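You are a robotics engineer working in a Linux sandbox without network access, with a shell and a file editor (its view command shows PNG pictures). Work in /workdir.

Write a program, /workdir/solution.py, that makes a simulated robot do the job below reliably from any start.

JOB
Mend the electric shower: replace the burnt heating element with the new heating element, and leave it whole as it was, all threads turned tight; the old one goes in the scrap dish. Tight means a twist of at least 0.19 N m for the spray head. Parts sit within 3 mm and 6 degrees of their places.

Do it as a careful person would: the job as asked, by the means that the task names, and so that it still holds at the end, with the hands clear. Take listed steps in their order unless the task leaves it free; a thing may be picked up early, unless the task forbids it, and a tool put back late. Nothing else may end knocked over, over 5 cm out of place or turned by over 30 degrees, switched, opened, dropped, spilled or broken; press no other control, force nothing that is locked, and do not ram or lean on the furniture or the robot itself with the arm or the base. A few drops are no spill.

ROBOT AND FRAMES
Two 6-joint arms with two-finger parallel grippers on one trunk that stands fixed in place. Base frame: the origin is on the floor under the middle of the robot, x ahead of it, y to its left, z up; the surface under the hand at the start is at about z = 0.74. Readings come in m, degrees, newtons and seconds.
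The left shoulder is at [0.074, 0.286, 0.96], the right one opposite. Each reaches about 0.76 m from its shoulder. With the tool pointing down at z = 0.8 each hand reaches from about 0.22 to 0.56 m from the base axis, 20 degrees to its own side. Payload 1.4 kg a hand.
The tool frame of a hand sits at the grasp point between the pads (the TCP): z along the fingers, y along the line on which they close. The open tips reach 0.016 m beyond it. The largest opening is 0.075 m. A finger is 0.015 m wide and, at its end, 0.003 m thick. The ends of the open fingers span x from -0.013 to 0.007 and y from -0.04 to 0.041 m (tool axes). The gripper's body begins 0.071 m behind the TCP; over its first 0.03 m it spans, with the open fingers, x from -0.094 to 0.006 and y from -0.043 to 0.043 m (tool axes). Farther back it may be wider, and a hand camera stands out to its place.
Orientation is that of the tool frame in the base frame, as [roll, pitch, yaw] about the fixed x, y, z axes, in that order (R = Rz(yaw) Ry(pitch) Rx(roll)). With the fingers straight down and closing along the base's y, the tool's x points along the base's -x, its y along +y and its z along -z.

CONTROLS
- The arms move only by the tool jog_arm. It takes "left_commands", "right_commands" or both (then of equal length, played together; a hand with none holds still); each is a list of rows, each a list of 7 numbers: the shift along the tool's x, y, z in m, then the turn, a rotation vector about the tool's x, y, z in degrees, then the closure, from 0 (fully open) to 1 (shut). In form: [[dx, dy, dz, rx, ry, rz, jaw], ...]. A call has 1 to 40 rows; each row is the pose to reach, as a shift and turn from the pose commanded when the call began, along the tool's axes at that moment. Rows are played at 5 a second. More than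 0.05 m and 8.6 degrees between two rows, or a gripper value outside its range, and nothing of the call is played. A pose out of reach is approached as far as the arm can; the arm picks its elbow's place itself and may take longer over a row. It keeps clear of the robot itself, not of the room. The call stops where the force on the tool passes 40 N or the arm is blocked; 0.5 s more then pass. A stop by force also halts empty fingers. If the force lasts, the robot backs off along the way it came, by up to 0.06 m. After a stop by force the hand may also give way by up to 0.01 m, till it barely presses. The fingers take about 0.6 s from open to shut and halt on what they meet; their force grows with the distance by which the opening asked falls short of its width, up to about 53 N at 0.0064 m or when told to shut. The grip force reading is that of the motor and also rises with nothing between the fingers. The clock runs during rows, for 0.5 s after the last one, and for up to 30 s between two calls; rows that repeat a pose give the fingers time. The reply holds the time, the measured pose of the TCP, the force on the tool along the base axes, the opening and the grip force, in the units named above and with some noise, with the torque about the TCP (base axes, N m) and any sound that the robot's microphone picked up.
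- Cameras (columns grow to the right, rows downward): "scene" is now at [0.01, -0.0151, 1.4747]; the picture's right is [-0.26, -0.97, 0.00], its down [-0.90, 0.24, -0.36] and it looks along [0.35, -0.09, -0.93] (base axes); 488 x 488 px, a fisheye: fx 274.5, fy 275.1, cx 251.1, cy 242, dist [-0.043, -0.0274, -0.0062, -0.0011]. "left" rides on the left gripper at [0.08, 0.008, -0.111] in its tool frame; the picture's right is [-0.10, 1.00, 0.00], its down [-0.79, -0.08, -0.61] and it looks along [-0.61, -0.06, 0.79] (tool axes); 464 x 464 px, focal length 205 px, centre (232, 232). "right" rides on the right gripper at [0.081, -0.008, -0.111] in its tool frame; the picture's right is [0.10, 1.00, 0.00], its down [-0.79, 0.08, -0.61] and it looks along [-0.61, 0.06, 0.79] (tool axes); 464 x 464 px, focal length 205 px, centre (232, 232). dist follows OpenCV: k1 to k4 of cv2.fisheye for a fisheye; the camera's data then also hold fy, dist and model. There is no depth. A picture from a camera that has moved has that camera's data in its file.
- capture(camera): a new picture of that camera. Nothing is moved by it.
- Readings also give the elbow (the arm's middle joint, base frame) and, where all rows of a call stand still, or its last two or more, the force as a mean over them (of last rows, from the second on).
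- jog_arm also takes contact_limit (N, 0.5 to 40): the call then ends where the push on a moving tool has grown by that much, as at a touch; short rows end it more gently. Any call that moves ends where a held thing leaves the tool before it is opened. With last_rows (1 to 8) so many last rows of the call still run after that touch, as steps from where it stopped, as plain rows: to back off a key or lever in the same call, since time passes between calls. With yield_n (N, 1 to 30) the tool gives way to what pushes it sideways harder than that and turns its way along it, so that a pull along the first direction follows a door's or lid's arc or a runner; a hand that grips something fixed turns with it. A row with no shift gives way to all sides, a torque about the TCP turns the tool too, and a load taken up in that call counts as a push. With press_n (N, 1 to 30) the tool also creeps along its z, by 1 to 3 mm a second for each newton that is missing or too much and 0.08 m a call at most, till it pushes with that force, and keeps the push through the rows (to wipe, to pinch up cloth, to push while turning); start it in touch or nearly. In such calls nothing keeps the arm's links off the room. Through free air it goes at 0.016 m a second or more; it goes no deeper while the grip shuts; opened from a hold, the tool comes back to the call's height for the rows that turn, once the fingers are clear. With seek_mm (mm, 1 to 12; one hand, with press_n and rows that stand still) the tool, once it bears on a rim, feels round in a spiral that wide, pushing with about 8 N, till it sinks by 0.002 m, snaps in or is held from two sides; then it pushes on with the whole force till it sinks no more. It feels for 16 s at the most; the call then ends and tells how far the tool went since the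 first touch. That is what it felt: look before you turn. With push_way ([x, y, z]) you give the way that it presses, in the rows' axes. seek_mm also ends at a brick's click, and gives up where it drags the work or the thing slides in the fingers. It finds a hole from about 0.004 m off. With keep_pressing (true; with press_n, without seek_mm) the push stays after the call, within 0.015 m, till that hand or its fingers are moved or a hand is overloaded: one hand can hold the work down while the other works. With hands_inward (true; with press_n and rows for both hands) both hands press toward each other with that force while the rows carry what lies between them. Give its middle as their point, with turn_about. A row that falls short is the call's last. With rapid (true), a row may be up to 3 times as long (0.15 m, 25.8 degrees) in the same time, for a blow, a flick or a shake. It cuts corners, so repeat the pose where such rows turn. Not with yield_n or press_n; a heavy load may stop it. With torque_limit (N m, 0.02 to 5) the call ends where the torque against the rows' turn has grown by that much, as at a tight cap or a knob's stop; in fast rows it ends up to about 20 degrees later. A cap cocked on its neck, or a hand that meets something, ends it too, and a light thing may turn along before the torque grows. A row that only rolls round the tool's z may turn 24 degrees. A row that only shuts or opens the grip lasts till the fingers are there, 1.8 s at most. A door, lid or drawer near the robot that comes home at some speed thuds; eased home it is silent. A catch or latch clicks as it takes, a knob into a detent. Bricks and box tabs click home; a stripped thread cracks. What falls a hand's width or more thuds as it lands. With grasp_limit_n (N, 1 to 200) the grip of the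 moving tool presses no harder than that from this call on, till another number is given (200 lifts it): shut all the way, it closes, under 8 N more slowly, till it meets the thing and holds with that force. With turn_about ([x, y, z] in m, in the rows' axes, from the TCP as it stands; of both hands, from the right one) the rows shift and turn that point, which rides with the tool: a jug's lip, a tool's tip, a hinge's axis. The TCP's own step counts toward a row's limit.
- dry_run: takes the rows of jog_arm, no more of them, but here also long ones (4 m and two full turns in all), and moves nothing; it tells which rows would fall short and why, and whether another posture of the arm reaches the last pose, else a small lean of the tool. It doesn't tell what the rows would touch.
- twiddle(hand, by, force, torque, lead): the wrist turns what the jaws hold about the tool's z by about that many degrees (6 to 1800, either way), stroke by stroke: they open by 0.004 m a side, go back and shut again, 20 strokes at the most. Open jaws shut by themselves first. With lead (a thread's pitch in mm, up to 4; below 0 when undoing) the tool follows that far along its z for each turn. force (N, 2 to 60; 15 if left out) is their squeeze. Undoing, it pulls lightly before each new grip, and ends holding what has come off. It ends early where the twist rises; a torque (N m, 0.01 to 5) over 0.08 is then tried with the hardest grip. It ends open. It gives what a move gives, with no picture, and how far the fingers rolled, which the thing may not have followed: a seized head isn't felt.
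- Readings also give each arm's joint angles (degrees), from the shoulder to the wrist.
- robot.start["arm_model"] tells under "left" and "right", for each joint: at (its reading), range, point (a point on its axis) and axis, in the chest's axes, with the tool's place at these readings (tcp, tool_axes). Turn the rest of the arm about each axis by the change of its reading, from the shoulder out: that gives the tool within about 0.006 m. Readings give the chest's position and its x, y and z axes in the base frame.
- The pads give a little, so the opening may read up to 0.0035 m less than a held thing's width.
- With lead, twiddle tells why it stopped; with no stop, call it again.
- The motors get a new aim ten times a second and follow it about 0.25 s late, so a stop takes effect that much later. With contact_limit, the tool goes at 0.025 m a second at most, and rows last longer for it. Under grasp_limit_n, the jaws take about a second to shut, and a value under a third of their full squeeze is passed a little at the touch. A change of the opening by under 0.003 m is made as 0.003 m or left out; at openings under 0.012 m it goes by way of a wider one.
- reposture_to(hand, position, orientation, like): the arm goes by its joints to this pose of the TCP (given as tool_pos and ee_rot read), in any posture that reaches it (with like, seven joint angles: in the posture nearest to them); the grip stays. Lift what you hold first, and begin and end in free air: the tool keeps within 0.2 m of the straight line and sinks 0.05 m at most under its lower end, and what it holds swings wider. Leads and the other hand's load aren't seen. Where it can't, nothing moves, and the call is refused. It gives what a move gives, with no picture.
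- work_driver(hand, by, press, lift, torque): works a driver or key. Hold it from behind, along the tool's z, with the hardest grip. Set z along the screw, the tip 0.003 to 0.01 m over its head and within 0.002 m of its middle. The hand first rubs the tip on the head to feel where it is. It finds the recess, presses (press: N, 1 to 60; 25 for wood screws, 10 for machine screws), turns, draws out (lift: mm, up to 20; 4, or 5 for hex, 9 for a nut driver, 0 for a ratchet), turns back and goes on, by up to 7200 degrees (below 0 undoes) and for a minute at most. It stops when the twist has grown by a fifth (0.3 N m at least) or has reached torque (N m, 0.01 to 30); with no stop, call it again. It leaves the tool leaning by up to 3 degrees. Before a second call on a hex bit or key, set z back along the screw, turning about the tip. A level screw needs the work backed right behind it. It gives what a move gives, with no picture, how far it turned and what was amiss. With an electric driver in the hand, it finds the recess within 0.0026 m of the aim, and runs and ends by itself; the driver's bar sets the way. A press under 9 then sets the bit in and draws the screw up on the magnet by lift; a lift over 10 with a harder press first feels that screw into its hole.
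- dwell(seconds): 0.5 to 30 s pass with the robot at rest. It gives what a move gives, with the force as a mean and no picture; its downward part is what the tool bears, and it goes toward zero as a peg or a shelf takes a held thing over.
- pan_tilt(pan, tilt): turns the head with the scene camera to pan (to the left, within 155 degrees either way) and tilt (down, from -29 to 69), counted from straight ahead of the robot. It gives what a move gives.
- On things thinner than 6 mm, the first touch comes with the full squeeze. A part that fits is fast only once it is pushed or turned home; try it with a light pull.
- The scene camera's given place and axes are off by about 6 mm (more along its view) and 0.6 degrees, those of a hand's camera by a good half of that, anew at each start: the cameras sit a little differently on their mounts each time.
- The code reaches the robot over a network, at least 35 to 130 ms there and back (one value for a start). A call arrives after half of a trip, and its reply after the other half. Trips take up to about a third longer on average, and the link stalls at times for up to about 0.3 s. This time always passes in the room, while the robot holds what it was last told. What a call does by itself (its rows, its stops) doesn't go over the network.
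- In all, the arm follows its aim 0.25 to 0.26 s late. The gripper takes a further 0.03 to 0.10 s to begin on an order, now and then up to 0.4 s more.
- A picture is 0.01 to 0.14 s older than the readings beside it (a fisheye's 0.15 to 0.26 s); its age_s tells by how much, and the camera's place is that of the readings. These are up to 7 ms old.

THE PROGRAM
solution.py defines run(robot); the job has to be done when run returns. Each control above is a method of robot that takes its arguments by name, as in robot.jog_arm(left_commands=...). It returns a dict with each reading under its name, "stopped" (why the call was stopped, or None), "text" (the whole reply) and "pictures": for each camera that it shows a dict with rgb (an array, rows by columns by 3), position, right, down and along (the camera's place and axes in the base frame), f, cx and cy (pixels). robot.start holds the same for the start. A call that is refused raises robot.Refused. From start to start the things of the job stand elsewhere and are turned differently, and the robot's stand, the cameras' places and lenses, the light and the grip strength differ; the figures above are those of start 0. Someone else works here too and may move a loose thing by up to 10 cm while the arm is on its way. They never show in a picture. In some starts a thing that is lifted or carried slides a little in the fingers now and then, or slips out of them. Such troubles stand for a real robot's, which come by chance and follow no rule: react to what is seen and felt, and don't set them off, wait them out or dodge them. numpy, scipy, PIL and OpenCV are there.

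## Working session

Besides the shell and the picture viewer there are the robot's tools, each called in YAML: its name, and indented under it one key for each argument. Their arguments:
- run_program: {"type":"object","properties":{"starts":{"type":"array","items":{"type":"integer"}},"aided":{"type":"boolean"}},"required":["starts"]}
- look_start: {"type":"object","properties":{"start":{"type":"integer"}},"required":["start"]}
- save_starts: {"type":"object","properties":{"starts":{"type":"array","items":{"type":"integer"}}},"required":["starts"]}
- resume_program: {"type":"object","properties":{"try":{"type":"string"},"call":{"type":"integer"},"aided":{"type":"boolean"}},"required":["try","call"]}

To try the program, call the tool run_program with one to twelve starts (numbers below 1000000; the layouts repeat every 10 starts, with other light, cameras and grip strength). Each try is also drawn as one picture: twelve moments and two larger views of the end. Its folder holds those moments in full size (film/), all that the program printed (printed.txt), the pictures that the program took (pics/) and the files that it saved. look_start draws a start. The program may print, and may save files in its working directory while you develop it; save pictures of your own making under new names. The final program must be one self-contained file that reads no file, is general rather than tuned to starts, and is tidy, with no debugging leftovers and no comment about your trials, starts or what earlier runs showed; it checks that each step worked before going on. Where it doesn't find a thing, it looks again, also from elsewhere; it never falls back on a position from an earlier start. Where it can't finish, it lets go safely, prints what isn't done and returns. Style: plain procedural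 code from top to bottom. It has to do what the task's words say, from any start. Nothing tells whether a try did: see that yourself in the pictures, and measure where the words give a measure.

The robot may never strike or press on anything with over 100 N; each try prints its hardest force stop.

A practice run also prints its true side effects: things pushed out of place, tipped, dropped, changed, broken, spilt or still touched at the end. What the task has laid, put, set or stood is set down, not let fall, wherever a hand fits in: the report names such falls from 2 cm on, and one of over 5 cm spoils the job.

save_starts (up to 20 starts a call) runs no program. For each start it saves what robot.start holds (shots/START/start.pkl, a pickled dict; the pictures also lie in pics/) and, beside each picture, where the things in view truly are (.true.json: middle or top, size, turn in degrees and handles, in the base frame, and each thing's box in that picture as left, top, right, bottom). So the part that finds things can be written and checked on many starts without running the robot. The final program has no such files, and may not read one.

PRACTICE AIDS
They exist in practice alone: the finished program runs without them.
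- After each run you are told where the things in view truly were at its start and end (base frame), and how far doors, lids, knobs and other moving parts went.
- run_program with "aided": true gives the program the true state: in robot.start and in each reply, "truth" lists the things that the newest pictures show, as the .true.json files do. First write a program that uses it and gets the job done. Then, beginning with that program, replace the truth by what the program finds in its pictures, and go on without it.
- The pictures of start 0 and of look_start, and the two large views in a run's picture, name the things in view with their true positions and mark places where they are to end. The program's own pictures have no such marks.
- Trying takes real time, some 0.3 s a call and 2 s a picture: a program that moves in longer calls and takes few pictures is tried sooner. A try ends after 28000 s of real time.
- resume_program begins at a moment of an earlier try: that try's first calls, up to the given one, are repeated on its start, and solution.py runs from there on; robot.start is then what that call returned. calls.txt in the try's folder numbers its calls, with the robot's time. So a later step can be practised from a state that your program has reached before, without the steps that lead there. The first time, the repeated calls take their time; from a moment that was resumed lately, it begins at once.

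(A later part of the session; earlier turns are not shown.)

```bash
cd /workdir && cat src/c_find.py src/d_handle.py
```

```text
# ---------------------------------------------------------------- finding things

FOUND = 0.45                             # share of an outline that has to be found in the picture
ANYWHERE = (30, 30, 20, 5, 5, 10)        # doubts about a pose, in mm and degrees
ON_TABLE = (20, 20, 5, 1, 1, 10)
SHOWER_DOUBT = (15, 15, 4, 3, 3, 8)
ASKEW = (15, 15, 6, 12, 12, 10)
IN_FINGERS = (3, 3, 2, 3, 3, 0.1)


def red_area(cam):
    colours = cv2.GaussianBlur(cam['colours'], (0, 0), 1.5)
    return cv2.morphologyEx(((colours[..., 2] < -0.17) & (colours[..., 1] > 0.15)).astype(np.uint8),
                            cv2.MORPH_OPEN, np.ones((11, 11))) > 0


def spots_like(cam, part, z, count=3):
    """Places in the overview that have the part's colour and size, the likeliest first."""
    alike = np.exp(-(((cam['colours'] - part['colour']) / (0.5, 0.1 + 0.5 * abs(part['colour'][1]), 0.2)) ** 2).sum(axis=2))
    alike *= cv2.dilate(red_area(cam).astype(np.uint8), np.ones((9, 9))) == 0
    blur = 0.6 * part['radius'] * cam['f'] / (cam['at'][2, 3] - z)
    score = (cv2.GaussianBlur(alike, (0, 0), blur) - cv2.GaussianBlur(alike, (0, 0), 2.5 * blur)) * cam['table']
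    peaks = np.argwhere((score == cv2.dilate(score, np.ones((25, 25)))) & (score > 0.04))
    peaks = peaks[np.argsort(-score[tuple(peaks.T)])[:count]]
    return [at_height(cam, PIXELS[v, u], z) for v, u in peaks]


def survey(*hands):
    """Move hands out of the way and note from above what stands on the table."""
    rest(*hands)
    cam = overview()
    warm = cv2.morphologyEx((cam['colours'][..., 1] > 0.13).astype(np.uint8), cv2.MORPH_OPEN, np.ones((2, 2))) > 0
    JOB['clutter'] = at_height(cam, PIXELS[warm & cam['table']], TABLE_Z + 0.01)[:, :2]
    see_dish(cam)
    return cam


def spot_shower(cam):
    """Pose of the shower in the overview: first its round body, then the way its pipe points."""
    shape, eye = [solid for solid in shower_shape() if solid is not PIPE], cam['at'][:3, 3]
    spots = [(spot, 8) for spot in spots_like(cam, HEAD, TABLE_Z + 0.07) if HEAD in JOB['fitted']]
    spots += [(JOB['shower'][:3, 3], 30)] if 'shower' in JOB else []
    fits = [search(cam, shape, [upright(np.r_[spot[:2], TABLE_Z])], (20, 20, 3, 0.3, 0.3, 0.1), window=window)
            for spot, window in spots]
    T, share = max(fits, key=lambda result: result[1], default=(None, 0))
    require(share > 0.3, 'the shower is not to be seen')

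    def paleness(yaw):
        points = apply(upright(T[:3, 3], yaw), [(x, y, 0.03) for x in (0.07, 0.085, 0.1, 0.11) for y in (-0.01, 0, 0.01)])
        hidden = np.isfinite(cast(placed(shape, T), eye, unit(points - eye))[0])
        return np.where(hidden, 0.08, np.minimum(0.2, -sample(cam['colours'], project(cam, points))[:, 1])).mean()

    return upright(T[:3, 3], max(range(0, 360, 3), key=paleness))


def see_shower(hand, cam=None):
    """Measure the shower's pose anew with a hand's camera; where the fit is poor, search more widely from there."""
    cam, shape = cam or look(hand), shower_shape()
    behind = [solid for owner, arm in ARMS.items() if arm['part'] and arm['part'] not in JOB['fitted']
              for solid in placed(arm['part']['shape'], tool(owner) @ arm['held'])]
    T, share = search(cam, shape, [JOB['shower'] @ turn('z', yaw) for yaw in (0, -6, 6)], SHOWER_DOUBT, behind, window=14)
    if share < 0.6:
        guesses = [upright(np.r_[T[:2, 3], JOB['shower'][2, 3]], bearing(T[:3, 0]) + yaw) for yaw in (0, -10, 10)]
        wider = search(cam, shape, guesses, (20, 20, 10, 3, 3, 8), behind, window=24, scales=(0.9, 1.0, 1.1))
        T, share = max((T, share), wider, key=lambda result: result[1])
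    JOB['lost'] = share < FOUND
    require(not JOB['lost'], f'the {hand} hand does not see the shower where it was')
    JOB['shower'] = T
    return T


def see_held(hand, part, cam=None, behind=()):
    """Check that the part is still between the fingers and measure how it sits there; it may have swung about the pads."""
    arm, cam = ARMS[hand], cam or look(hand)
    require(abs(arm['width'] - part['width']) < 0.006, f'the {part["name"]} has slipped out of the fingers')
    T, share = search(cam, part['shape'], [tool(hand) @ arm['held']], IN_FINGERS, behind, window=6)
    if share < 0.7:
        swung = [tool(hand) @ pose(PAD) @ turn('y', angle) @ pose(-PAD) @ arm['held'] for angle in range(-60, 61, 12)]
        other, more = search(cam, part['shape'], swung, (5, 5, 5, 6, 6, 3), behind, window=10)
        T, share = (other, more) if more > share + 0.12 else (T, share)
    require(share > FOUND, f'the {part["name"]} is not to be seen between the fingers')
    arm['held'] = inverse(tool(hand)) @ T
    return T


def free_spot(near, radius, suits, avoid=()):
    """The place closest to a wanted one that has room around it and suits the arms."""
    grid = np.array([(x, y) for x in np.arange(-0.3, 0.3, 0.01) for y in np.arange(-0.3, 0.3, 0.01)]) + near[:2]
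    grid = grid[(grid[:, 0] > 0.17 + radius) & (grid[:, 0] < 0.62) & (np.abs(grid[:, 1]) < 0.46)]
    room = np.full(len(grid), 1.0)
    for centre, size in [(point, 0) for point in JOB['clutter'][::3]] + list(avoid):
        room = np.minimum(room, np.linalg.norm(grid - centre[:2], axis=1) - size)
    cost = np.linalg.norm(grid - near[:2], axis=1) + 20 * np.maximum(0, radius - room)
    for spot in grid[np.argsort(cost)[:600]]:
        if suits(np.r_[spot, TABLE_Z]):
            return np.r_[spot, TABLE_Z]
    raise RuntimeError('there is no free place within reach')


def looks_like(cam, part, T, behind):
    """Whether the picture has the part's colours, shaded or lit, where the part would show."""
    eye, spread = cam['at'][:3, 3], np.linspace(-0.7, 0.7, 5) * part['radius']
    points = apply(T, [(x, y, z) for x in spread for y in spread for z in np.linspace(0.3, 0.9, 4) * part['height']])
    depth, shaded = cast(placed(part['shape'], T), eye, unit(points - eye))
    shown = depth < cast(behind, eye, unit(points - eye))[0]
    seen = sample(with_colours(cam)['colours'], project(cam, points))
    alike = np.any([(np.abs(seen - colour) < (0.45, 0.5, 0.2)).all(axis=1) for colour in (shaded, part['colour'])], axis=0)
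    return (alike & shown).sum() > 0.4 * shown.sum()


def ends_mixed_up(cam, T):
    """Whether the chamber is truly the other way round than in this pose: its open end has a dark middle."""
    eye, ring = apply(inverse(T), cam['at'][:3, 3]), np.array([turn('z', yaw)[:3, 0] for yaw in range(0, 360, 15)])
    end = UP * CHAMBER['height'] * (eye[2] > CHAMBER['height'] / 2)
    middle, rim = (np.median(sample(cam['image'][..., 2], project(cam, apply(T, end + radius * ring)))) for radius in (0.008, 0.0222))
    say('   ends', middle, rim, unit(eye - end)[2])
    return unit(eye - end)[2] * (1 if end[2] else -1) > 0.3 and (rim > 1.25 * middle) == (end[2] > 0)


def middle_of(part, T):
    return apply(T, UP * part['height'] / 2)


def on_shower(part, T):
    return length(middle_of(part, T)[:2] - JOB['shower'][:2, 3]) < 0.06 and middle_of(part, T)[2] > TABLE_Z + 0.03


def can_roll(part):
    return part['radius'] < part['height'] / 2


def see_loose(cam, part, guesses, window=12):
    """Pose of a loose part near one of the guesses, or None; further searches start from the best result so far."""
    def improved(found, others, scales):
        again = search(cam, part['shape'], [found[0]] + others, doubt, behind, window=8, scales=scales)
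        return max(found, again, key=lambda result: result[1])

    doubt, behind = (ASKEW, placed(shower_shape(), JOB['shower'])) if on_shower(part, guesses[0]) else (ON_TABLE, [])
    found = search(cam, part['shape'], guesses, doubt, behind, window=window)
    shift = (middle_of(part, found[0]) - middle_of(part, guesses[0])) * (1, 1, 0)
    found = improved(found, [pose(shift) @ T for T in guesses], (1.0, 0.92, 1.08))
    T, share = improved(found, [], (0.94, 1.06))
    near = length(middle_of(part, T) - middle_of(part, guesses[0])) < 0.08
    return T if near and share > (0.6 if part is BURNT else FOUND) and looks_like(cam, part, T, behind) else None


def slanting(part, middle, slant, yaw):
    return pose(middle) @ turn('yz', (slant, yaw)) @ pose(-UP * part['height'] / 2)


def ways_to_rest(part, place):
    """Poses in which a part may stand or lie with its middle over a place."""
    place = np.r_[place[:2], TABLE_Z]
    lying = [slanting(part, place + UP * part['radius'], 90, yaw) for yaw in range(0, 360, 20) if can_roll(part)]
    return [upright(place + UP * (0.007 if part is NEW else 0))] + lying


def ways_to_lean(part):
    """Poses in which a part that has fallen onto the shower may have come to rest there."""
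    middle = apply(JOB['shower'], UP * (part['seat'] + part['height'] / 2))
    slides = ((25, 10, 0), (55, 15, 0), (85, 0, 10)) if can_roll(part) else ((18, 12, 0), (35, 28, 3), (50, 30, 12))
    leaning = [slanting(part, apply(upright(middle, yaw), (out / 1000, 0, -down / 1000)), slant, yaw)
               for slant, out, down in slides for yaw in range(0, 360, 30)]
    return [slanting(part, middle + UP * part['entry'], 0, 0)] + leaning


def nearer_hand(place):
    return 'left' if place[1] > 0.03 else 'right'


def look_down_at(hand, spot, height=0.135):
    """Bring a hand's camera over a place on the table and take a picture."""
    rest(OTHER[hand])
    jaws(hand, OPEN)
    stands = [within_reach(hand, pointing(np.r_[spot[:2], TABLE_Z + height], facing(hand, spot) + swing, lean))
              for swing, lean in ((0, 15), (0, -10), (40, 15), (-40, 15), (75, 15), (-75, 15))]
    travel(hand, next((T for T in stands if feasible(hand, raised(T, 0.03), T, margin=3)), stands[0]), HIGH)
    return look(hand)


def see_near(cam, part, spot):
    """Pose of a part that stands or lies near a place, or None; it is sought where the picture has its colour."""
    alike = [place for place in spots_like(with_colours(cam), part, TABLE_Z + 0.025) if length((place - spot)[:2]) < 0.1]
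    poses = (see_loose(cam, part, ways_to_rest(part, place), window=22) for place in alike[:2] + [spot])
    return next((T for T in poses if T is not None), None)


def look_on_shower(part, hand):
    """Pose of a part that has fallen onto the shower, or None."""
    cam = look_down_at(hand, JOB['shower'][:3, 3], 0.16)
    if part is not HEAD:
        T, share = search(cam, shower_shape(), [JOB['shower']], SHOWER_DOUBT, window=14)
        JOB['shower'] = T if share > FOUND else JOB['shower']
    return see_loose(cam, part, ways_to_lean(part), window=22)


def locate(part):
    """Pose of a loose part: each place that has its colour from above is looked at from close by."""
    spots = spots_like(survey('left', 'right'), part, TABLE_Z + 0.025, count=8)
    others = [(JOB['shower'], 0.06)] + [(T, 0.03) for T in JOB['places'].values()]
    spots = [spot for spot in spots if spot[0] < 0.68 and all(length(spot[:2] - T[:2, 3]) > size for T, size in others)]
    last = JOB['last seen'].get(part['name'])
    fell_there = last is not None and length(last[:2] - JOB['shower'][:2, 3]) < 0.06
    if last is not None:
        spots = sorted(spots, key=lambda spot: length(spot[:2] - last[:2]) > 0.25)[:2] + [last] * (not fell_there) + spots[2:3]
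    looks = [lambda spot=spot: see_near(look_down_at(nearer_hand(spot), spot), part, spot) for spot in spots[:4]]
    looks.insert(0 if fell_there else len(looks), partial(look_on_shower, part, 'right'))
    for look_there in looks + [partial(look_on_shower, part, 'left')]:
        T = look_there()
        if T is not None:
            return T
    raise RuntimeError(f'the {part["name"]} is not to be found')


def see_dish(cam):
    """Note the middle of the dish, where both its foot and its rim look red; tells whether all of it was seen."""
    grid = np.stack(np.meshgrid(np.arange(0.15, 0.75, 0.003), np.arange(-0.5, 0.55, 0.003), [TABLE_Z]), axis=-1)[:, :, 0]
    red = np.pad(red_area(cam)[1:-1, 1:-1], 1).astype(np.uint8)
    inside = sample(red, project(cam, grid + UP * 0.003)) & sample(red, project(cam, grid + UP * 0.022))
    count, labels, sizes, _ = cv2.connectedComponentsWithStats(inside)
    if count < 2 or sizes[1:, cv2.CC_STAT_AREA].max() < 400:
        return False
    middle, sides, _ = cv2.minAreaRect(grid[labels == 1 + sizes[1:, cv2.CC_STAT_AREA].argmax()][:, :2].astype(np.float32))
    JOB['dish'] = np.r_[middle, TABLE_Z + 0.004]
    say('   dish', JOB['dish'] * 1000, np.array(sides) * 1000)
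    return min(sides) > 0.075 and max(sides) > 0.105


# ---------------------------------------------------------------- handling loose parts

HIGH = TABLE_Z + 0.18                            # the open fingers clear the whole shower at this height
MEETING = np.array([0.45, 0.0, TABLE_Z + 0.12])  # where the hands pass a part or show it to each other
TOWARD = {'left': 90, 'right': -90}              # headings from there to the arms' sides
SIDE_GRIP = 0.014                                # height on a lying part where it is taken across
BULGES = [(0.08, 0, -0.111), (-0.07, 0, -0.1), (0, 0, -0.1)]  # camera and body of the gripper


def grasp(part, T, heading, lean=None):
    """Tool pose that holds an upright part by its top."""
    return T @ pointing(UP * part['grip'], heading - bearing(T[:3, 0]), part['lean'] if lean is None else lean)


def side_grasp(T, lean, heading=0):
    """Tool pose that holds a lying part across its foot; the heading is counted from the way its top points."""
    return pointing(apply(T, UP * SIDE_GRIP), bearing(T[:3, 2]) + heading, lean + 90 - tilt(T))


def cross_grasp(part, T, lean, heading):
    """Tool pose that holds a part across its upper half from above, however it leans."""
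    return pointing(apply(T, UP * 0.7 * part['height']), bearing(T[:3, 2]) + heading, lean)


def opening_for(part):
    return min(OPEN, part['width'] + 0.024)


def obstacles():
    """Place, radius and height of what stands tall on the table."""
    shower = JOB['shower']
    things = [(shower[:3, 3], 0.058, top_of_shower()), (apply(shower, (0.085, 0, 0)), 0.035, 0.045)]
    return things + [(JOB['places'][part['name']][:3, 3], part['radius'], part['height'])
                     for part in (HEAD, BAFFLE, CHAMBER) if part['name'] in JOB['places']]


def top_of_shower():
    return max([0.06] + [part['seat'] + part['height'] for part in JOB['fitted']])


def roomy(T):
    return all(length(point[:2] - place[:2]) > radius + 0.05 or point[2] > TABLE_Z + height + 0.035
               for point in apply(T, BULGES) for place, radius, height in obstacles())


def close_on(hand, part, T):
    grip(hand, part['width'], part['name'])
    ARMS[hand].update(part=part, held=inverse(tool(hand)) @ T)


def holder_of(part):
    return next((hand for hand in OTHER if ARMS[hand]['part'] is part), None)


def lean_on(hand):
    """Angle between the fingers and the held part's axis; above zero with the camera toward the part's foot."""
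    axis = ARMS[hand]['held'][:3, 2]
    return float(np.degrees(np.arctan2(-axis[0], -axis[2])))


def held_at(hand):
    """Height on the held part at which the pads are."""
    return apply(inverse(ARMS[hand]['held']), PAD)[2]


def let_go(hand):
    jaws(hand, opening_for(ARMS[hand]['part']))
    ARMS[hand]['part'] = None


def choose_hold(hand, part, T):
    """The best grip that is to be had on a loose part, as a function from the part's pose to the tool's."""
    if tilt(T) < (40 if can_roll(part) else 60):
        holds = [partial(grasp, part, heading=facing(hand, T[:3, 3]) + swing, lean=part['lean'] + more)
                 for mores in ((0, 10), (20, 30, -10, -20, -35, 45)) for swing in (0, 40, -40, 75, -75) for more in mores]
    elif on_shower(part, T):
        holds = [partial(cross_grasp, part, lean=lean, heading=heading) for lean in (0, 15) for heading in (180, 0)]
    else:
        holds = [partial(side_grasp, lean=lean, heading=heading)
                 for heading, leans in ((0, (30, 20, 10, 0)), (180, (30, 20, 10, 0, 40)), (0, (40, -15)), (180, (-15,)))
                 for lean in leans]
    for margin in (8, 4):
        for hold in holds:
            if roomy(hold(T)) and feasible(hand, raised(hold(T), 0.04), hold(T), margin=margin):
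                return hold
    raise RuntimeError(f'the {part["name"]} is out of reach')


def pick_up(part):
    """Take a loose part with the nearer hand and lift it a little."""
    T = JOB['places'].pop(part['name']) if part['name'] in JOB['places'] else locate(part)
    hand = 'right' if part is HEAD or on_shower(part, T) else nearer_hand(T[:3, 3])
    rest(OTHER[hand])
    hold = choose_hold(hand, part, T)
    jaws(hand, opening_for(part))
    travel(hand, raised(hold(T), 0.04), HIGH - 0.04)
    JOB['last seen'][part['name']], T = middle_of(part, T), see_loose(look(hand), part, [T])
    require(T is not None, f'the {part["name"]} is not where it was')
    move(hand, settle(hand, raised(hold(T), 0.016)) @ raised(hold(T), -0.002 * (tilt(T) > 60)))
    close_on(hand, part, T)
    lift(hand, 0.035)
    cam = look(hand)
    T = see_held(hand, part, cam)
    if part is CHAMBER and tilt(T) > 40 and ends_mixed_up(cam, T):
        ARMS[hand]['held'] = ARMS[hand]['held'] @ pose(UP * part['height']) @ turn('x', 180)


def lowest(part, T):
    """Height of the lowest point of a part in a pose."""
    return T[2, 3] + min(0, T[2, 2] * part['height']) - part['radius'] * np.hypot(T[0, 2], T[1, 2])


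def carry(hand, T):
    """Bring the held part to a pose, just high enough to pass safely over what stands on the way."""
    part, held = ARMS[hand]['part'], ARMS[hand]['held']
    now, floor = ARMS[hand]['aim'] @ held, TABLE_Z + 0.035
    line = np.linspace(now[:2, 3], T[:2, 3], 30)
    for place, radius, height in obstacles():
        if np.linalg.norm(line - place[:2], axis=1).min() < radius + part['radius'] + 0.03:
            floor = max(floor, TABLE_Z + height + 0.026)
    stations = [within_reach(hand, raised(end, floor - lowest(part, end)) @ inverse(held))
                for end in (now, T) if lowest(part, end) < floor]
    move(hand, *stations, T @ inverse(held), step=0.02)


def set_down(hand, T, check=True):
    """Carry the held part to a pose on the table, put it down and take the hand away."""
    part = ARMS[hand]['part']
    carry(hand, raised(T, 0.015))
    if check:
        see_held(hand, part)
    goal = T @ inverse(ARMS[hand]['held'])
    move(hand, raised(goal, 0.01), raised(goal, -0.004), step=0.005)
    let_go(hand)
    JOB['places'][part['name']] = T
    lift(hand, 0.045)


def spot_for(hand, near, suits):
    """A free place for the held part, clear of the shower and of the way to its pipe."""
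    avoid = [(place, radius + 0.015) for place, radius, _ in obstacles()]
    avoid += [(apply(JOB['shower'], (x, 0, 0)), 0.11) for x in (0.12, 0.22)]
    return free_spot(np.array(near), ARMS[hand]['part']['radius'] + 0.04, suits, avoid)


def park(hand):
    """Stand the held part on a free place of the table, well away from the robot's body."""
    held = ARMS[hand]['held']

    def standing(place):
        return upright(place, facing(hand, place) - heading_of(inverse(held)))

    def suits(place):
        return place[0] > 0.305 and reachable(hand, *(raised(standing(place), rise) @ inverse(held) for rise in (0, 0.06)))

    set_down(hand, standing(spot_for(hand, (0.32, 0.7 * REST[hand][1]), suits)))


def laid_at(hand, place, swing=0):
    """Pose, as flat as the hand can make it, in which the held part touches down to lie at a place; or None."""
    part, held, way = ARMS[hand]['part'], ARMS[hand]['held'], facing(hand, place) + swing
    for lean in sorted(range(-15, 51, 5), key=lambda lean: abs((pointing(place, way, lean) @ held)[2, 2]))[:4]:
        T = pointing(place, way, lean) @ held
        T = pose(place - 0.02 * unit(T[:3, 2] * (1, 1, 0)) + UP * (T[2, 3] - lowest(part, T)), T[:3, :3])
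        if reachable(hand, T @ inverse(held), raised(T, 0.04) @ inverse(held), margin=4):
            return T
    return None


def lay(hand, T):
    """Lay the held part down, take the hand away and see from above how the part has come to lie."""
    part, goal = ARMS[hand]['part'], T @ inverse(ARMS[hand]['held'])
    carry(hand, raised(T, 0.04))
    move(hand, goal, step=0.01)
    let_go(hand)
    place = JOB['last seen'][part['name']] = middle_of(part, T)
    clear = raised(goal @ pose((0, 0, -0.03)), 0.02)
    move(hand, within_reach(hand, clear), within_reach(hand, raised(clear, 0.04)))
    cam = look_down_at(hand, place)
    T = see_loose(cam, part, [way for way in ways_to_rest(part, place) if way[:3, 2] @ T[:3, 2] > -0.3], window=22)
    require(T is not None, f'the {part["name"]} is not where it was laid')
    JOB['places'][part['name']] = T
    return cam


def turn_round(hand):
    """Lay a part that is held the wrong way down again, so that it can be taken across its foot."""
    part, held = ARMS[hand]['part'], ARMS[hand]['held']

    def laid(place):
        for swing in (0, 100, -100):
            T = laid_at(hand, place, swing) if nearer_hand(place) == hand else None
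            if T is not None and roomy(T @ inverse(held)):
                take = side_grasp(slanting(part, place + UP * part['radius'], 90, bearing(T[:3, 2])), 10)
                if roomy(take) and reachable(hand, take, raised(take, 0.04), margin=10):
                    return T
        return None

    lay(hand, laid(spot_for(hand, (0.45, REST[hand][1] / 2), lambda place: laid(place) is not None)))


def top_grasp(part, T):
    """Tool pose that holds a slanting part by its top, the camera underneath."""
    return pointing(apply(T, UP * part['grip']), bearing(T[:3, 2]) + 180, tilt(T) + part['lean'])


def see_offered(hand, giver, cam, behind=()):
    """Pose of the part in the other hand as this hand's camera sees it."""
    arm = ARMS[giver]
    T, share = search(cam, arm['part']['shape'], [tool(giver) @ arm['held']], (8, 8, 8, 1.5, 1.5, 1), behind,
                      window=16, scales=(0.85, 1.0, 1.15, 1.3))
    require(share > FOUND, f'the {hand} hand does not see the {arm["part"]["name"]}')
    return T


def see_in_depth(hand, giver, stand):
    """Pose of the part in the other hand, its top put where the lines of sight from two stands cross."""
    top, flats, sums = UP * ARMS[giver]['part']['height'], 0, 0
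    for aside in (-0.06, 0.02):
        travel(hand, pose((aside, 0, 0)) @ stand, HIGH - 0.04)
        cam = look(hand)
        T, eye = see_offered(hand, giver, cam), cam['at'][:3, 3]
        sight = unit(apply(T, top) - eye)
        flat = np.eye(3) - np.outer(sight, sight)
        flats, sums = flats + flat, sums + flat @ eye
    shift = np.linalg.solve(flats, sums) - apply(T, top)
    say('   crossing', shift * 1000)
    require(length(shift) < 0.03, f'the two views of the {ARMS[giver]["part"]["name"]} do not agree')
    return pose(shift) @ T


def hand_over(giver):
    """Pass a part that is held across to the other hand, which takes it by its top."""
    taker, part, held = OTHER[giver], ARMS[giver]['part'], ARMS[giver]['held']
    offered = pose(MEETING) @ turn('yz', (60, TOWARD[taker])) @ pose(-UP * SIDE_GRIP)
    carry(giver, side_grasp(offered, np.degrees(np.arcsin(held[2, 2]))) @ held)
    jaws(taker, opening_for(part))
    T = see_in_depth(taker, giver, top_grasp(part, see_held(giver, part)) @ pose((0, 0, -0.04)))
    goal = top_grasp(part, T)
    move(taker, settle(taker, goal @ pose((0, 0, -0.016)), way=-goal[:3, 2]) @ goal @ pose((0, 0, 0.003)))
    close_on(taker, part, T)
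    let_go(giver)
    move(giver, ARMS[giver]['aim'] @ pose((0, 0, -0.06)))
    say('   held before', gap(np.eye(4), ARMS[taker]['held'] @ pose(UP * part['grip']))[:3] * 1000)
    see_held(taker, part)
    say('   held after', gap(np.eye(4), ARMS[taker]['held'] @ pose(UP * part['grip']))[:3] * 1000)


def measure_pins(hand):
    """Point the held element's foot at the other hand's camera to learn how its pins are turned."""
    arm, other = ARMS[hand], OTHER[hand]
    shown = pose(MEETING + UP * 0.05) @ turn('yz', (78, TOWARD[hand]))
    carry(hand, top_grasp(NEW, shown) @ arm['held'])
    shown = see_held(hand, NEW)
    spot = ARMS[other]['mount'][:3, 3] + (-0.018, 0, 0.078)
    stand = pointing(shown[:3, 3], bearing(shown[:3, 2]), 167 - tilt(shown)) @ pose(PAD - spot)
    jaws(other, OPEN)
    move(other, stand @ pose((0, 0, -0.06)), stand)
    cam = look(other)
    T = see_offered(other, hand, cam)
    brass = cv2.GaussianBlur(np.log(cam['image'][..., 1] / cam['image'][..., 0]), (0, 0), 3)
    yaws = np.arange(0, 180, 0.5)
    tips = np.array([[(T @ turn('z', yaw) @ pin @ pose(UP * 0.002))[:3, 3] for pin in PIN_PLACES] for yaw in yaws])
    glow = sample(brass, project(cam, tips))
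    best = glow.sum(axis=1).argmax()
    say('   pins', yaws[best], glow[best] * 100, np.median(glow) * 100)
    shot(cam, [lathe((0, 0), (1.6, 0, BRASS), (1.6, 0.1, BRASS), at=at) for at in PIN_PLACES], T @ turn('z', yaws[best]), 0, [], 'pins')
    require(glow[best].min() - np.median(glow) > 0.04, 'the pins of the new element are not to be seen')
    arm['held'] = arm['held'] @ turn('z', bearing((inverse(shown) @ T)[:3, 0]) + yaws[best])
    move(other, stand @ pose((0, 0, -0.06)))
    rest(other)


def fetch(part):
    """Get a loose part into a hand that holds it by its top, and tell which hand that is."""
    for _ in range(9):
        hand = holder_of(part)
        if hand is None:
            pick_up(part)
            continue
        lean = lean_on(hand)
        say('   lean', lean, held_at(hand) * 1000)
        if -6 < lean - part['lean'] < (36 if part is NEW else 16):
            return hand
        if abs(lean) < 50 and part['width'] != NEW['width']:
            park(hand)
        elif 45 < lean < 135 and held_at(hand) < SIDE_GRIP + 0.008:
            hand_over(hand)
        else:
            turn_round(hand)
    raise RuntimeError(f'the {part["name"]} cannot be taken the right way round')
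```

```bash
cd /workdir && cat src/e_job.py
```

```text
# ---------------------------------------------------------------- the shower as a whole

WORK_PLACE, WORK_YAW = np.array([0.385, -0.035, TABLE_Z]), 105


def seat(part, above=0.0):
    return JOB['shower'] @ pose(UP * (part['seat'] + above))


def crosswise():
    """Heading of the right hand at which it stands across the pipe."""
    return bearing(JOB['shower'][:3, 0]) - 90


def prepare():
    JOB.update(fitted=[BURNT, CHAMBER, BAFFLE, HEAD], loose=0.0, lost=False, places={})
    JOB['last seen'] = {}
    play({hand: path(hand, pointing(REST[hand], 0)) for hand in OTHER})
    JOB['robot'].pan_tilt(pan=-5, tilt=55)
    for hand in OTHER:
        calibrate_camera(hand)


def learn_arm(hand, stands, doubt):
    """Look at the shower from several stands (turn, lean, distance, height) to learn the arm's joint offsets."""
    views, known = [], JOB['shower']
    for yaw, lean, back, height in stands:
        place = JOB['shower'][:3, 3]
        way = facing(hand, place)
        move(hand, within_reach(hand, pointing(apply(upright(place, way), (-back, 0, height)), way + yaw, lean), 6))
        T, share = search(look(hand), shower_shape(), [JOB['shower']], ANYWHERE,
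                          window=24, scales=(0.88, 1.0, 1.12))
        JOB['lost'] = share < FOUND
        require(not JOB['lost'], f'the {hand} hand does not see the shower')
        views.append((ARMS[hand]['angles'], inverse(tool(hand)) @ T))
        JOB['shower'] = calibrate_joints(hand, views, known, doubt)


def find_shower():
    JOB['shower'] = spot_shower(survey('left', 'right'))
    learn_arm('right', [(0, 10, 0.10, 0.21), (-45, 0, 0.12, 0.19), (0, 40, 0.11, 0.16), (25, 35, 0.08, 0.19)], 0.01)


def carry_shower(goal):
    """Take the closed shower by its spray head and set it down at the goal."""
    def holds(start, lean):
        return [grasp(HEAD, T @ pose(UP * HEAD['seat']), bearing(T[:3, 0]) + yaw, lean) for T in (start, goal)]

    yaws = [facing('right', T[:3, 3]) - bearing(T[:3, 0]) for T in (JOB['shower'], goal)]
    yaw = yaws[0] + wrapped(yaws[1] - yaws[0]) / 2
    leans = [lean for lean in range(5, 45, 5)
             if reachable('right', *(raised(T, rise) for T in holds(JOB['shower'], lean) for rise in (0, 0.04)))]
    require(leans, 'the shower is out of reach')
    jaws('right', OPEN)
    travel('right', raised(holds(JOB['shower'], leans[0])[0], 0.035), HIGH)
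    take, put = holds(see_shower('right'), leans[0])
    JOB.setdefault('home', upright(np.r_[JOB['shower'][:2, 3], TABLE_Z], bearing(JOB['shower'][:3, 0])))
    move('right', settle('right', raised(take, 0.022), 0.002) @ take)
    grip('right', HEAD['width'], HEAD['name'])
    move('right', raised(take, 0.025), raised(put, 0.025), step=0.015, swing=4)
    move('right', raised(put, 0.002), step=0.006)
    jaws('right', OPEN)
    move('right', raised(put, 0.04))
    JOB['shower'] = goal
    require(length(see_shower('right')[:2, 3] - goal[:2, 3]) < 0.02, 'the shower was not set down at its place')


def bring_closer():
    def suits(place):
        return reachable('right', pointing(place + UP * 0.175, facing('right', place)), margin=4)

    carry_shower(upright(free_spot(WORK_PLACE, 0.095, suits), WORK_YAW))


def learn_left_arm():
    move('right', pointing((0.30, -0.22, HIGH + 0.02), 10))
    learn_arm('left', [(0, 10, 0.13, 0.21), (-30, 15, 0.15, 0.19), (10, 40, 0.15, 0.14)], 0.001)


def watch_shower():
    """Bring the open left hand to a stand above the pipe from which its camera sees all of the shower."""
    jaws('left', OPEN)
    travel('left', JOB['shower'] @ pointing((0.135, 0, 0.125), 180, 42), HIGH - 0.04)


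def hold_pipe(distance, depth):
    """Steady the shower with the left hand, which takes the pipe at a distance from the axis and so deep between the fingers."""
    watch_shower()
    goal = see_shower('left') @ pointing((distance, 0, PIPE_HEIGHT), 180, 50) @ pose((depth / 3, 0, depth))
    jaws('left', 0.055)
    move('left', settle('left', raised(goal, 0.008 + depth / 3), 0.0015) @ goal)
    grip('left', PIPE_WIDTH, 'pipe')


# ---------------------------------------------------------------- taking it apart

PITCH, THREAD = 0.004, 0.008
TIGHT = 0.48                        # N m: well over the twist asked for, as the wrist's friction is in the reading
CLOCKWISE, ANTICLOCKWISE = -50, 40  # ends of the right hand's strokes, between which it clears the left hand


def grip_seated(part, deeper=0.0):
    """Close the right hand on a part that sits in the shower."""
    above = JOB['loose'] * (part is HEAD)
    jaws('right', opening_for(part))
    travel('right', raised(grasp(part, seat(part, above), crosswise()), 0.04), HIGH - 0.02)
    see_shower('right')
    goal = grasp(part, seat(part, above), crosswise())
    move('right', settle('right', raised(goal, 0.008)) @ raised(goal, -deeper), step=0.01)
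    close_on('right', part, seat(part, above))


def stroke(last, lead=PITCH, push=0.0, swing=6.0, **options):
    """Turn the right hand round the spray head's axis, following its thread; returns why it stopped early."""
    def turned():
        return wrapped(heading_of(tool('right')) - crosswise())

    def height(angle):
        return float(np.clip(loose + lead * (angle - first) / 360, 0, THREAD))

    first, loose = turned(), JOB['loose']
    angles = np.linspace(first, last, int(abs(last - first) / swing) + 2)[1:]
    goals = [grasp(HEAD, seat(HEAD, height(angle)), crosswise() + angle) for angle in angles]
    stopped = attempt({'right': path('right', *goals, push=UP * push, swing=swing + 1)}, **options)
    JOB['loose'] = height(turned())
    require(not stopped or 'torque' in stopped, f'a turn was stopped: {stopped}')
    return stopped


def grip_anew(angle):
    jaws('right', OPEN)
    stroke(angle, lead=0, swing=7.0)
    grip('right', HEAD['width'], HEAD['name'])


def unscrew_head():
    grip_seated(HEAD)
    for _ in range(16):
        run_out = JOB['loose'] > THREAD - 0.0004
        stroke(ANTICLOCKWISE, push=1)
        if run_out:
            before, aim = tool('right')[2, 3], ARMS['right']['aim']
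            JOB['fitted'].remove(HEAD)
            move('right', grasp(HEAD, seat(HEAD, THREAD), crosswise() + ANTICLOCKWISE), raised(aim, 0.025), step=0.006)
            say('   rise', (tool('right')[2, 3] - before) * 1000)
            if tool('right')[2, 3] - before > 0.013:
                return
            JOB['fitted'].append(HEAD)
            move('right', aim)
        grip_anew(CLOCKWISE)
    raise RuntimeError('the spray head does not come off')


def pull_out(part):
    """Pull harder and harder, the left hand pushing back, until the part pops out of its seat."""
    if part not in JOB['fitted']:
        return
    hold_pipe(0.070, 0.012)
    grip_seated(part, 0.012 if part is BURNT else 0.008)
    start, outward, JOB['heard'] = ARMS['right']['aim'], 0.3 * JOB['shower'][:3, 0], ''
    for force in range(8, 60, 4):
        before = dict(ARMS['left'])
        paths = {hand: path(hand, ARMS[hand]['aim'], push=force * way)
                 for hand, way in (('right', UP - outward), ('left', outward - 0.7 * UP))}
        if 'short' in JOB['robot'].dry_run(**rows('left', paths['left']))['text']:
            ARMS['left'] = before
            del paths['left']
        stopped = attempt(paths)
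        out = 'pop' in JOB['heard'] or (tool('right')[2, 3] - start[2, 3] > 0.04 and not stopped)
        if out or stopped:
            break
    require(out, f'the {part["name"]} does not come out')
    JOB['fitted'].remove(part)
    above = raised(start, 0.072)
    goals = {'right': (above, pose(-0.13 * JOB['shower'][:3, 0]) @ above), 'left': (raised(ARMS['left']['aim'], 0.008),)}
    ARMS['right'].update(aim=tool('right'), push=np.zeros(3))
    if attempt({hand: path(hand, *goals[hand]) for hand in OTHER}):
        play({hand: path(hand, *goals[hand]) for hand in OTHER})
    watch_shower()
    for hand in OTHER:
        renew_aim(hand)


def put_aside(part):
    """Stand a part that has come off on the table; if it has slipped from the fingers, it is fetched first."""
    park(fetch(part))


def take_off_head():
    if HEAD in JOB['fitted']:
        hold_pipe(0.084, 0)
        unscrew_head()
    put_aside(HEAD)


def take_off_baffle():
    """The plate only lies on the chamber, so where the fingers miss it, it counts as loose and is looked for."""
    if BAFFLE in JOB['fitted']:
        JOB['last seen'][BAFFLE['name']] = seat(BAFFLE)[:3, 3]
        try:
            grip_seated(BAFFLE)
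        finally:
            JOB['fitted'].remove(BAFFLE)
    put_aside(BAFFLE)


def take_off_chamber():
    pull_out(CHAMBER)
    put_aside(CHAMBER)


def place_in_dish(hand):
    """The place next to the middle of the dish at which this hand can lay the element, or None."""
    back = apply(turn('z', facing(hand, JOB['dish'])), (-0.005, 0, 0))
    return next((JOB['dish'] + back * k for k in range(4) if laid_at(hand, JOB['dish'] + back * k) is not None), None)


def look_into_dish(hand):
    """Bring the burnt element over the dish and see from there where exactly the dish stands."""
    for _ in range(3):
        dish, way = JOB['dish'], facing(hand, JOB['dish'])
        carry(hand, within_reach(hand, pointing(apply(upright(dish, way), (-0.03, 0, 0.115)), way, 40)) @ ARMS[hand]['held'])
        cam = look(hand)
        see_held(hand, BURNT, cam)
        if see_dish(with_colours(cam)) and length(JOB['dish'] - dish) < 0.03:
            return


def pass_across(hand):
    """Lay the burnt element on the other hand's side of the table and take it with that hand."""
    def suits(place):
        return nearer_hand(place) != hand and abs(place[1] - 0.03) > 0.03 and laid_at(hand, place) is not None

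    avoid = [(place, 0.08) for place, _, _ in obstacles()] + [(JOB['dish'], 0.08)]
    lay(hand, laid_at(hand, free_spot(MEETING, 0.06, suits, avoid)))
    pick_up(BURNT)


def scrap():
    """Lay the burnt element in the dish; if that is too far for the hand that has it, the other one takes over."""
    if holder_of(BURNT) is None:
        pick_up(BURNT)
    hand = holder_of(BURNT)
    survey(OTHER[hand])
    require('dish' in JOB, 'the dish is not to be seen')
    if place_in_dish(hand) is not None:
        look_into_dish(hand)
    if place_in_dish(hand) is None:
        pass_across(hand)
        hand = holder_of(BURNT)
        look_into_dish(hand)
    require(place_in_dish(hand) is not None, 'the dish is out of reach')
    see_dish(with_colours(lay(hand, laid_at(hand, place_in_dish(hand)))))
    off = middle_of(BURNT, JOB['places'][BURNT['name']]) - JOB['dish']
    say('   off', off * 1000)
    require(length(off[:2]) < 0.055, 'the burnt element is not in the dish')
    rest(hand)


# ---------------------------------------------------------------- putting it together

def see_both(hand):
    """Pose of the held part as against its seat, and the line of sight to it."""
    part, cam = ARMS[hand]['part'], look(hand)
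    behind = placed(shower_shape(), see_shower(hand, cam))
    T = inverse(seat(part)) @ see_held(hand, part, cam, behind)
    return T, unit(T[:3, 3] - apply(inverse(seat(part)), cam['at'][:3, 3]))


def spin_for(hand):
    """Turn about its own axis at which the held part is put in; the element's pins go in only two ways."""
    part = ARMS[hand]['part']
    yaw = wrapped(facing(hand, JOB['shower'][:3, 3]) - heading_of(seat(part) @ inverse(ARMS[hand]['held'])))
    return turn('z', 180 * round(yaw / 180) if part is NEW else yaw * (abs(yaw) > 40))


def set_in(hand):
    """Lower the held part with a light push, aiming anew after each touch, until it sinks into its seat."""
    part, spin = ARMS[hand]['part'], spin_for(hand)
    entry, rim, JOB['heard'] = part['entry'], 0.0, ''
    carry(hand, seat(part, top_of_shower() + 0.015 - part['seat']) @ spin)
    see_both(hand)
    move(hand, seat(part, entry + 0.012) @ spin @ inverse(ARMS[hand]['held']), step=0.015)
    see_both(hand)
    goal = seat(part, entry) @ spin @ inverse(ARMS[hand]['held'])
    goal = settle(hand, raised(goal, 0.006), 0.0007) @ goal
    for touch in range(16):
        move(hand, raised(goal, 0.011), raised(goal, 0.002), step=0.005)
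        move(hand, raised(goal, -0.006), push=-3 * UP, step=0.004)
        T, sight = see_both(hand)
        rim = max(rim, tool(hand)[2, 3])
        say('   set_in', part['name'], touch, fmt(T @ inverse(spin)), 'below rim', round((rim - tool(hand)[2, 3]) * 1000, 1))
        if T[2, 3] < entry - (0.001 if rim - tool(hand)[2, 3] > 0.0026 else 0.0035) or 'snap' in JOB['heard']:
            return
        miss = (T[:3, 3] + sight * (T[2, 3] - entry)) * (1, 1, 0)
        miss += 0.0002 * touch * (touch > 3) * apply(turn('z', 137 * touch), (1, 0, 0))
        change = np.r_[-0.7 * miss, 0.7 * gap(T, spin)[3:]]
        goal = seat(part, entry) @ nudged(np.eye(4), change) @ inverse(seat(part, entry)) @ goal
    raise RuntimeError(f'the {part["name"]} does not go into its seat')


def hook_on_head():
    """Put the spray head over the body: tilted, so that its edge hooks over the rim, then level.

    The head hides the shower from its own hand's camera, so the left one watches.
    """
    spin = spin_for('right')
    for aside, beyond in ((0, 0), (0.002, 0.002), (-0.002, 0.002), (0, -0.002), (0.003, 0), (-0.003, 0)):
        carry('right', JOB['shower'] @ pose((-0.16, 0, 0.08)) @ spin)
        watch_shower()
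        behind = placed(shower_shape(), see_shower('left'))
        carry('right', seat(HEAD, 0.03) @ spin)
        hold = spin @ inverse(see_offered('left', 'right', look('left'), behind)) @ tool('right')

        def at(x, z, slant):
            return seat(HEAD, z) @ pose((x + beyond, aside, 0)) @ turn('y', slant) @ hold

        aim_off = settle('right', at(0.006, 0.026, 6))
        move('right', aim_off @ at(0.006, 0.012, 6), push=-1.5 * UP, step=0.003)
        move('right', aim_off @ at(-0.006, 0.011, 6), aim_off @ at(-0.006, 0.005, -1), push=-1.5 * UP, step=0.002, swing=1)
        move('right', aim_off @ at(-0.001, 0.003, 0), push=-3 * UP, step=0.002)
        move('right', aim_off @ at(0, 0.006, 0))
        T = inverse(seat(HEAD)) @ see_offered('left', 'right', look('left'), behind)
        say('   hook', fmt(T @ inverse(spin)), 'tool', (inverse(seat(HEAD)) @ tool('right') @ inverse(hold))[:3, 3] * 1000)
        peek()
        if T[2, 3] < HEAD['entry'] - 0.001:
            JOB['loose'] = THREAD
            return
        lift('right', 0.03)
    raise RuntimeError('the spray head does not go over the body')


def push_home(hand):
    """Push the part harder and harder until it snaps in."""
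    part = ARMS[hand]['part']
    for force in range(8, 48, 5):
        if 'snap' in JOB['heard']:
            break
        move(hand, ARMS[hand]['aim'], push=-force * UP)
    move(hand, raised(ARMS[hand]['aim'], 0.002))
    require('snap' in JOB['heard'], f'the {part["name"]} does not snap in')


def leave_seated(hand):
    JOB['fitted'].append(ARMS[hand]['part'])
    let_go(hand)
    move(hand, raised(ARMS[hand]['aim'], 0.045))
    see_shower(hand)


def fit_part(part):
    """Put a loose part into its seat in the shower."""
    if part in JOB['fitted']:
        return
    hand = fetch(part)
    rest(OTHER[hand])
    if part is NEW:
        measure_pins(hand)
    if part is HEAD:
        hook_on_head()
    else:
        set_in(hand)
    if part in (NEW, CHAMBER):
        push_home(hand)
    leave_seated(hand)


def twist_tight():
    """Turn on in small steps until the spray head resists with the full twist; tells whether it does."""
    for angle in np.arange(wrapped(heading_of(tool('right')) - crosswise()) - 2, CLOCKWISE - 5, -2):
        stroke(angle, push=-2)
        if JOB['reply']['right_torque'][2] > TIGHT:
            return True
    return False


def screw_on_head():
    hold_pipe(0.084, 0)
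    grip_seated(HEAD)
    for _ in range(14):
        stopped = stroke(CLOCKWISE, push=-2, swing=6 if JOB['loose'] > 0.0015 else 3, torque_limit=0.25)
        if (stopped or JOB['reply']['right_torque'][2] > 0.25) and twist_tight():
            break
        grip_anew(ANTICLOCKWISE)
    else:
        raise RuntimeError('the spray head does not get tight')
    say('   loose', JOB['loose'] * 1000)
    require(JOB['loose'] < 0.002, 'the spray head has jammed on its thread')
    relax('right')
    let_go('right')
    lift('right', 0.04)
    renew_aim('right')
    watch_shower()


def put_back():
    """Return the shower to where it stood, or as near as there is room."""
    home = JOB['home']

    def suits(place):
        pipe = place[:2] + 0.1 * home[:2, 0]
        return np.linalg.norm(JOB['clutter'] - pipe, axis=1).min(initial=1) > 0.025

    survey('left', 'right')
    carry_shower(pose(free_spot(home[:3, 3], 0.07, suits), home[:3, :3]))


# ---------------------------------------------------------------- the job

STEPS = [('set up the cameras', prepare),
         ('find the shower', find_shower),
         ('bring the shower closer', bring_closer),
         ('learn the left arm', learn_left_arm),
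         ('take off the spray head', take_off_head),
         ('take off the baffle plate', take_off_baffle),
         ('take off the heating chamber', take_off_chamber),
         ('pull out the burnt element', partial(pull_out, BURNT)),
         ('lay the burnt element in the dish', scrap),
         ('fit the new element', partial(fit_part, NEW)),
         ('fit the heating chamber', partial(fit_part, CHAMBER)),
         ('fit the baffle plate', partial(fit_part, BAFFLE)),
         ('put on the spray head', partial(fit_part, HEAD)),
         ('screw the spray head tight', screw_on_head),
         ('put the shower back', put_back),
         ('take the hands away', partial(rest, 'left', 'right'))]


def get_clear():
    """After trouble: keep what is truly held, let go of the rest and lift the hands."""
    relax('left', 'right')
    for hand in ('right', 'left'):
        arm = ARMS[hand]
        part = arm['part']
        if part is not None and abs(arm['width'] - part['width']) > 0.006:
            JOB['last seen'][part['name']], arm['part'] = tool(hand)[:3, 3], None
        if arm['part'] is None or part in JOB['fitted']:
            arm['part'] = None
            jaws(hand, min(OPEN, arm['width'] + 0.025))
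            if arm['aim'][2, 3] < HIGH - 0.03:
                move(hand, within_reach(hand, arm['aim'] @ pose((0, 0, -0.03))), step=0.015)
    for hand in ('right', 'left'):
        lift(hand, max(0, HIGH - 0.02 - ARMS[hand]['aim'][2, 3]))
        renew_aim(hand)


def give_up():
    """Put down what the hands still hold and take them away."""
    get_clear()
    for hand, arm in ARMS.items():
        if arm['part'] is not None:
            now = arm['aim'] @ arm['held']

            def lowered(place):
                return pose(place - now[:3, 3] + UP * (now[2, 3] - lowest(arm['part'], now))) @ now

            def suits(place):
                return reachable(hand, lowered(place) @ inverse(arm['held']))

            set_down(hand, lowered(spot_for(hand, (0.35, 0.6 * REST[hand][1]), suits)), check=False)
    rest('left', 'right')


def succeeds(name, step, tries=4):
    """Do a step, and again after any trouble."""
    for again in range(tries):
        try:
            if again:
                get_clear()
            if again and JOB['lost']:
                JOB.update(lost=False, shower=spot_shower(survey('left', 'right')))
            step()
            return True
        except (RuntimeError, JOB['robot'].Refused) as trouble:
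            print(f'Trouble in the step "{name}": {trouble}')
            say('TROUBLE', name, trouble)
    return False


def run(robot):
    set_up(robot)
    not_done = []
    for number, (name, step) in enumerate(STEPS):
        if not succeeds(name, step):
            succeeds('let go', give_up, tries=2)
            not_done += [name] if step is scrap else [name for name, _ in STEPS[number:]]
            if step is not scrap:
                break
    print('Not done: ' + ', '.join(not_done) if not_done else 'The shower is mended.')
```

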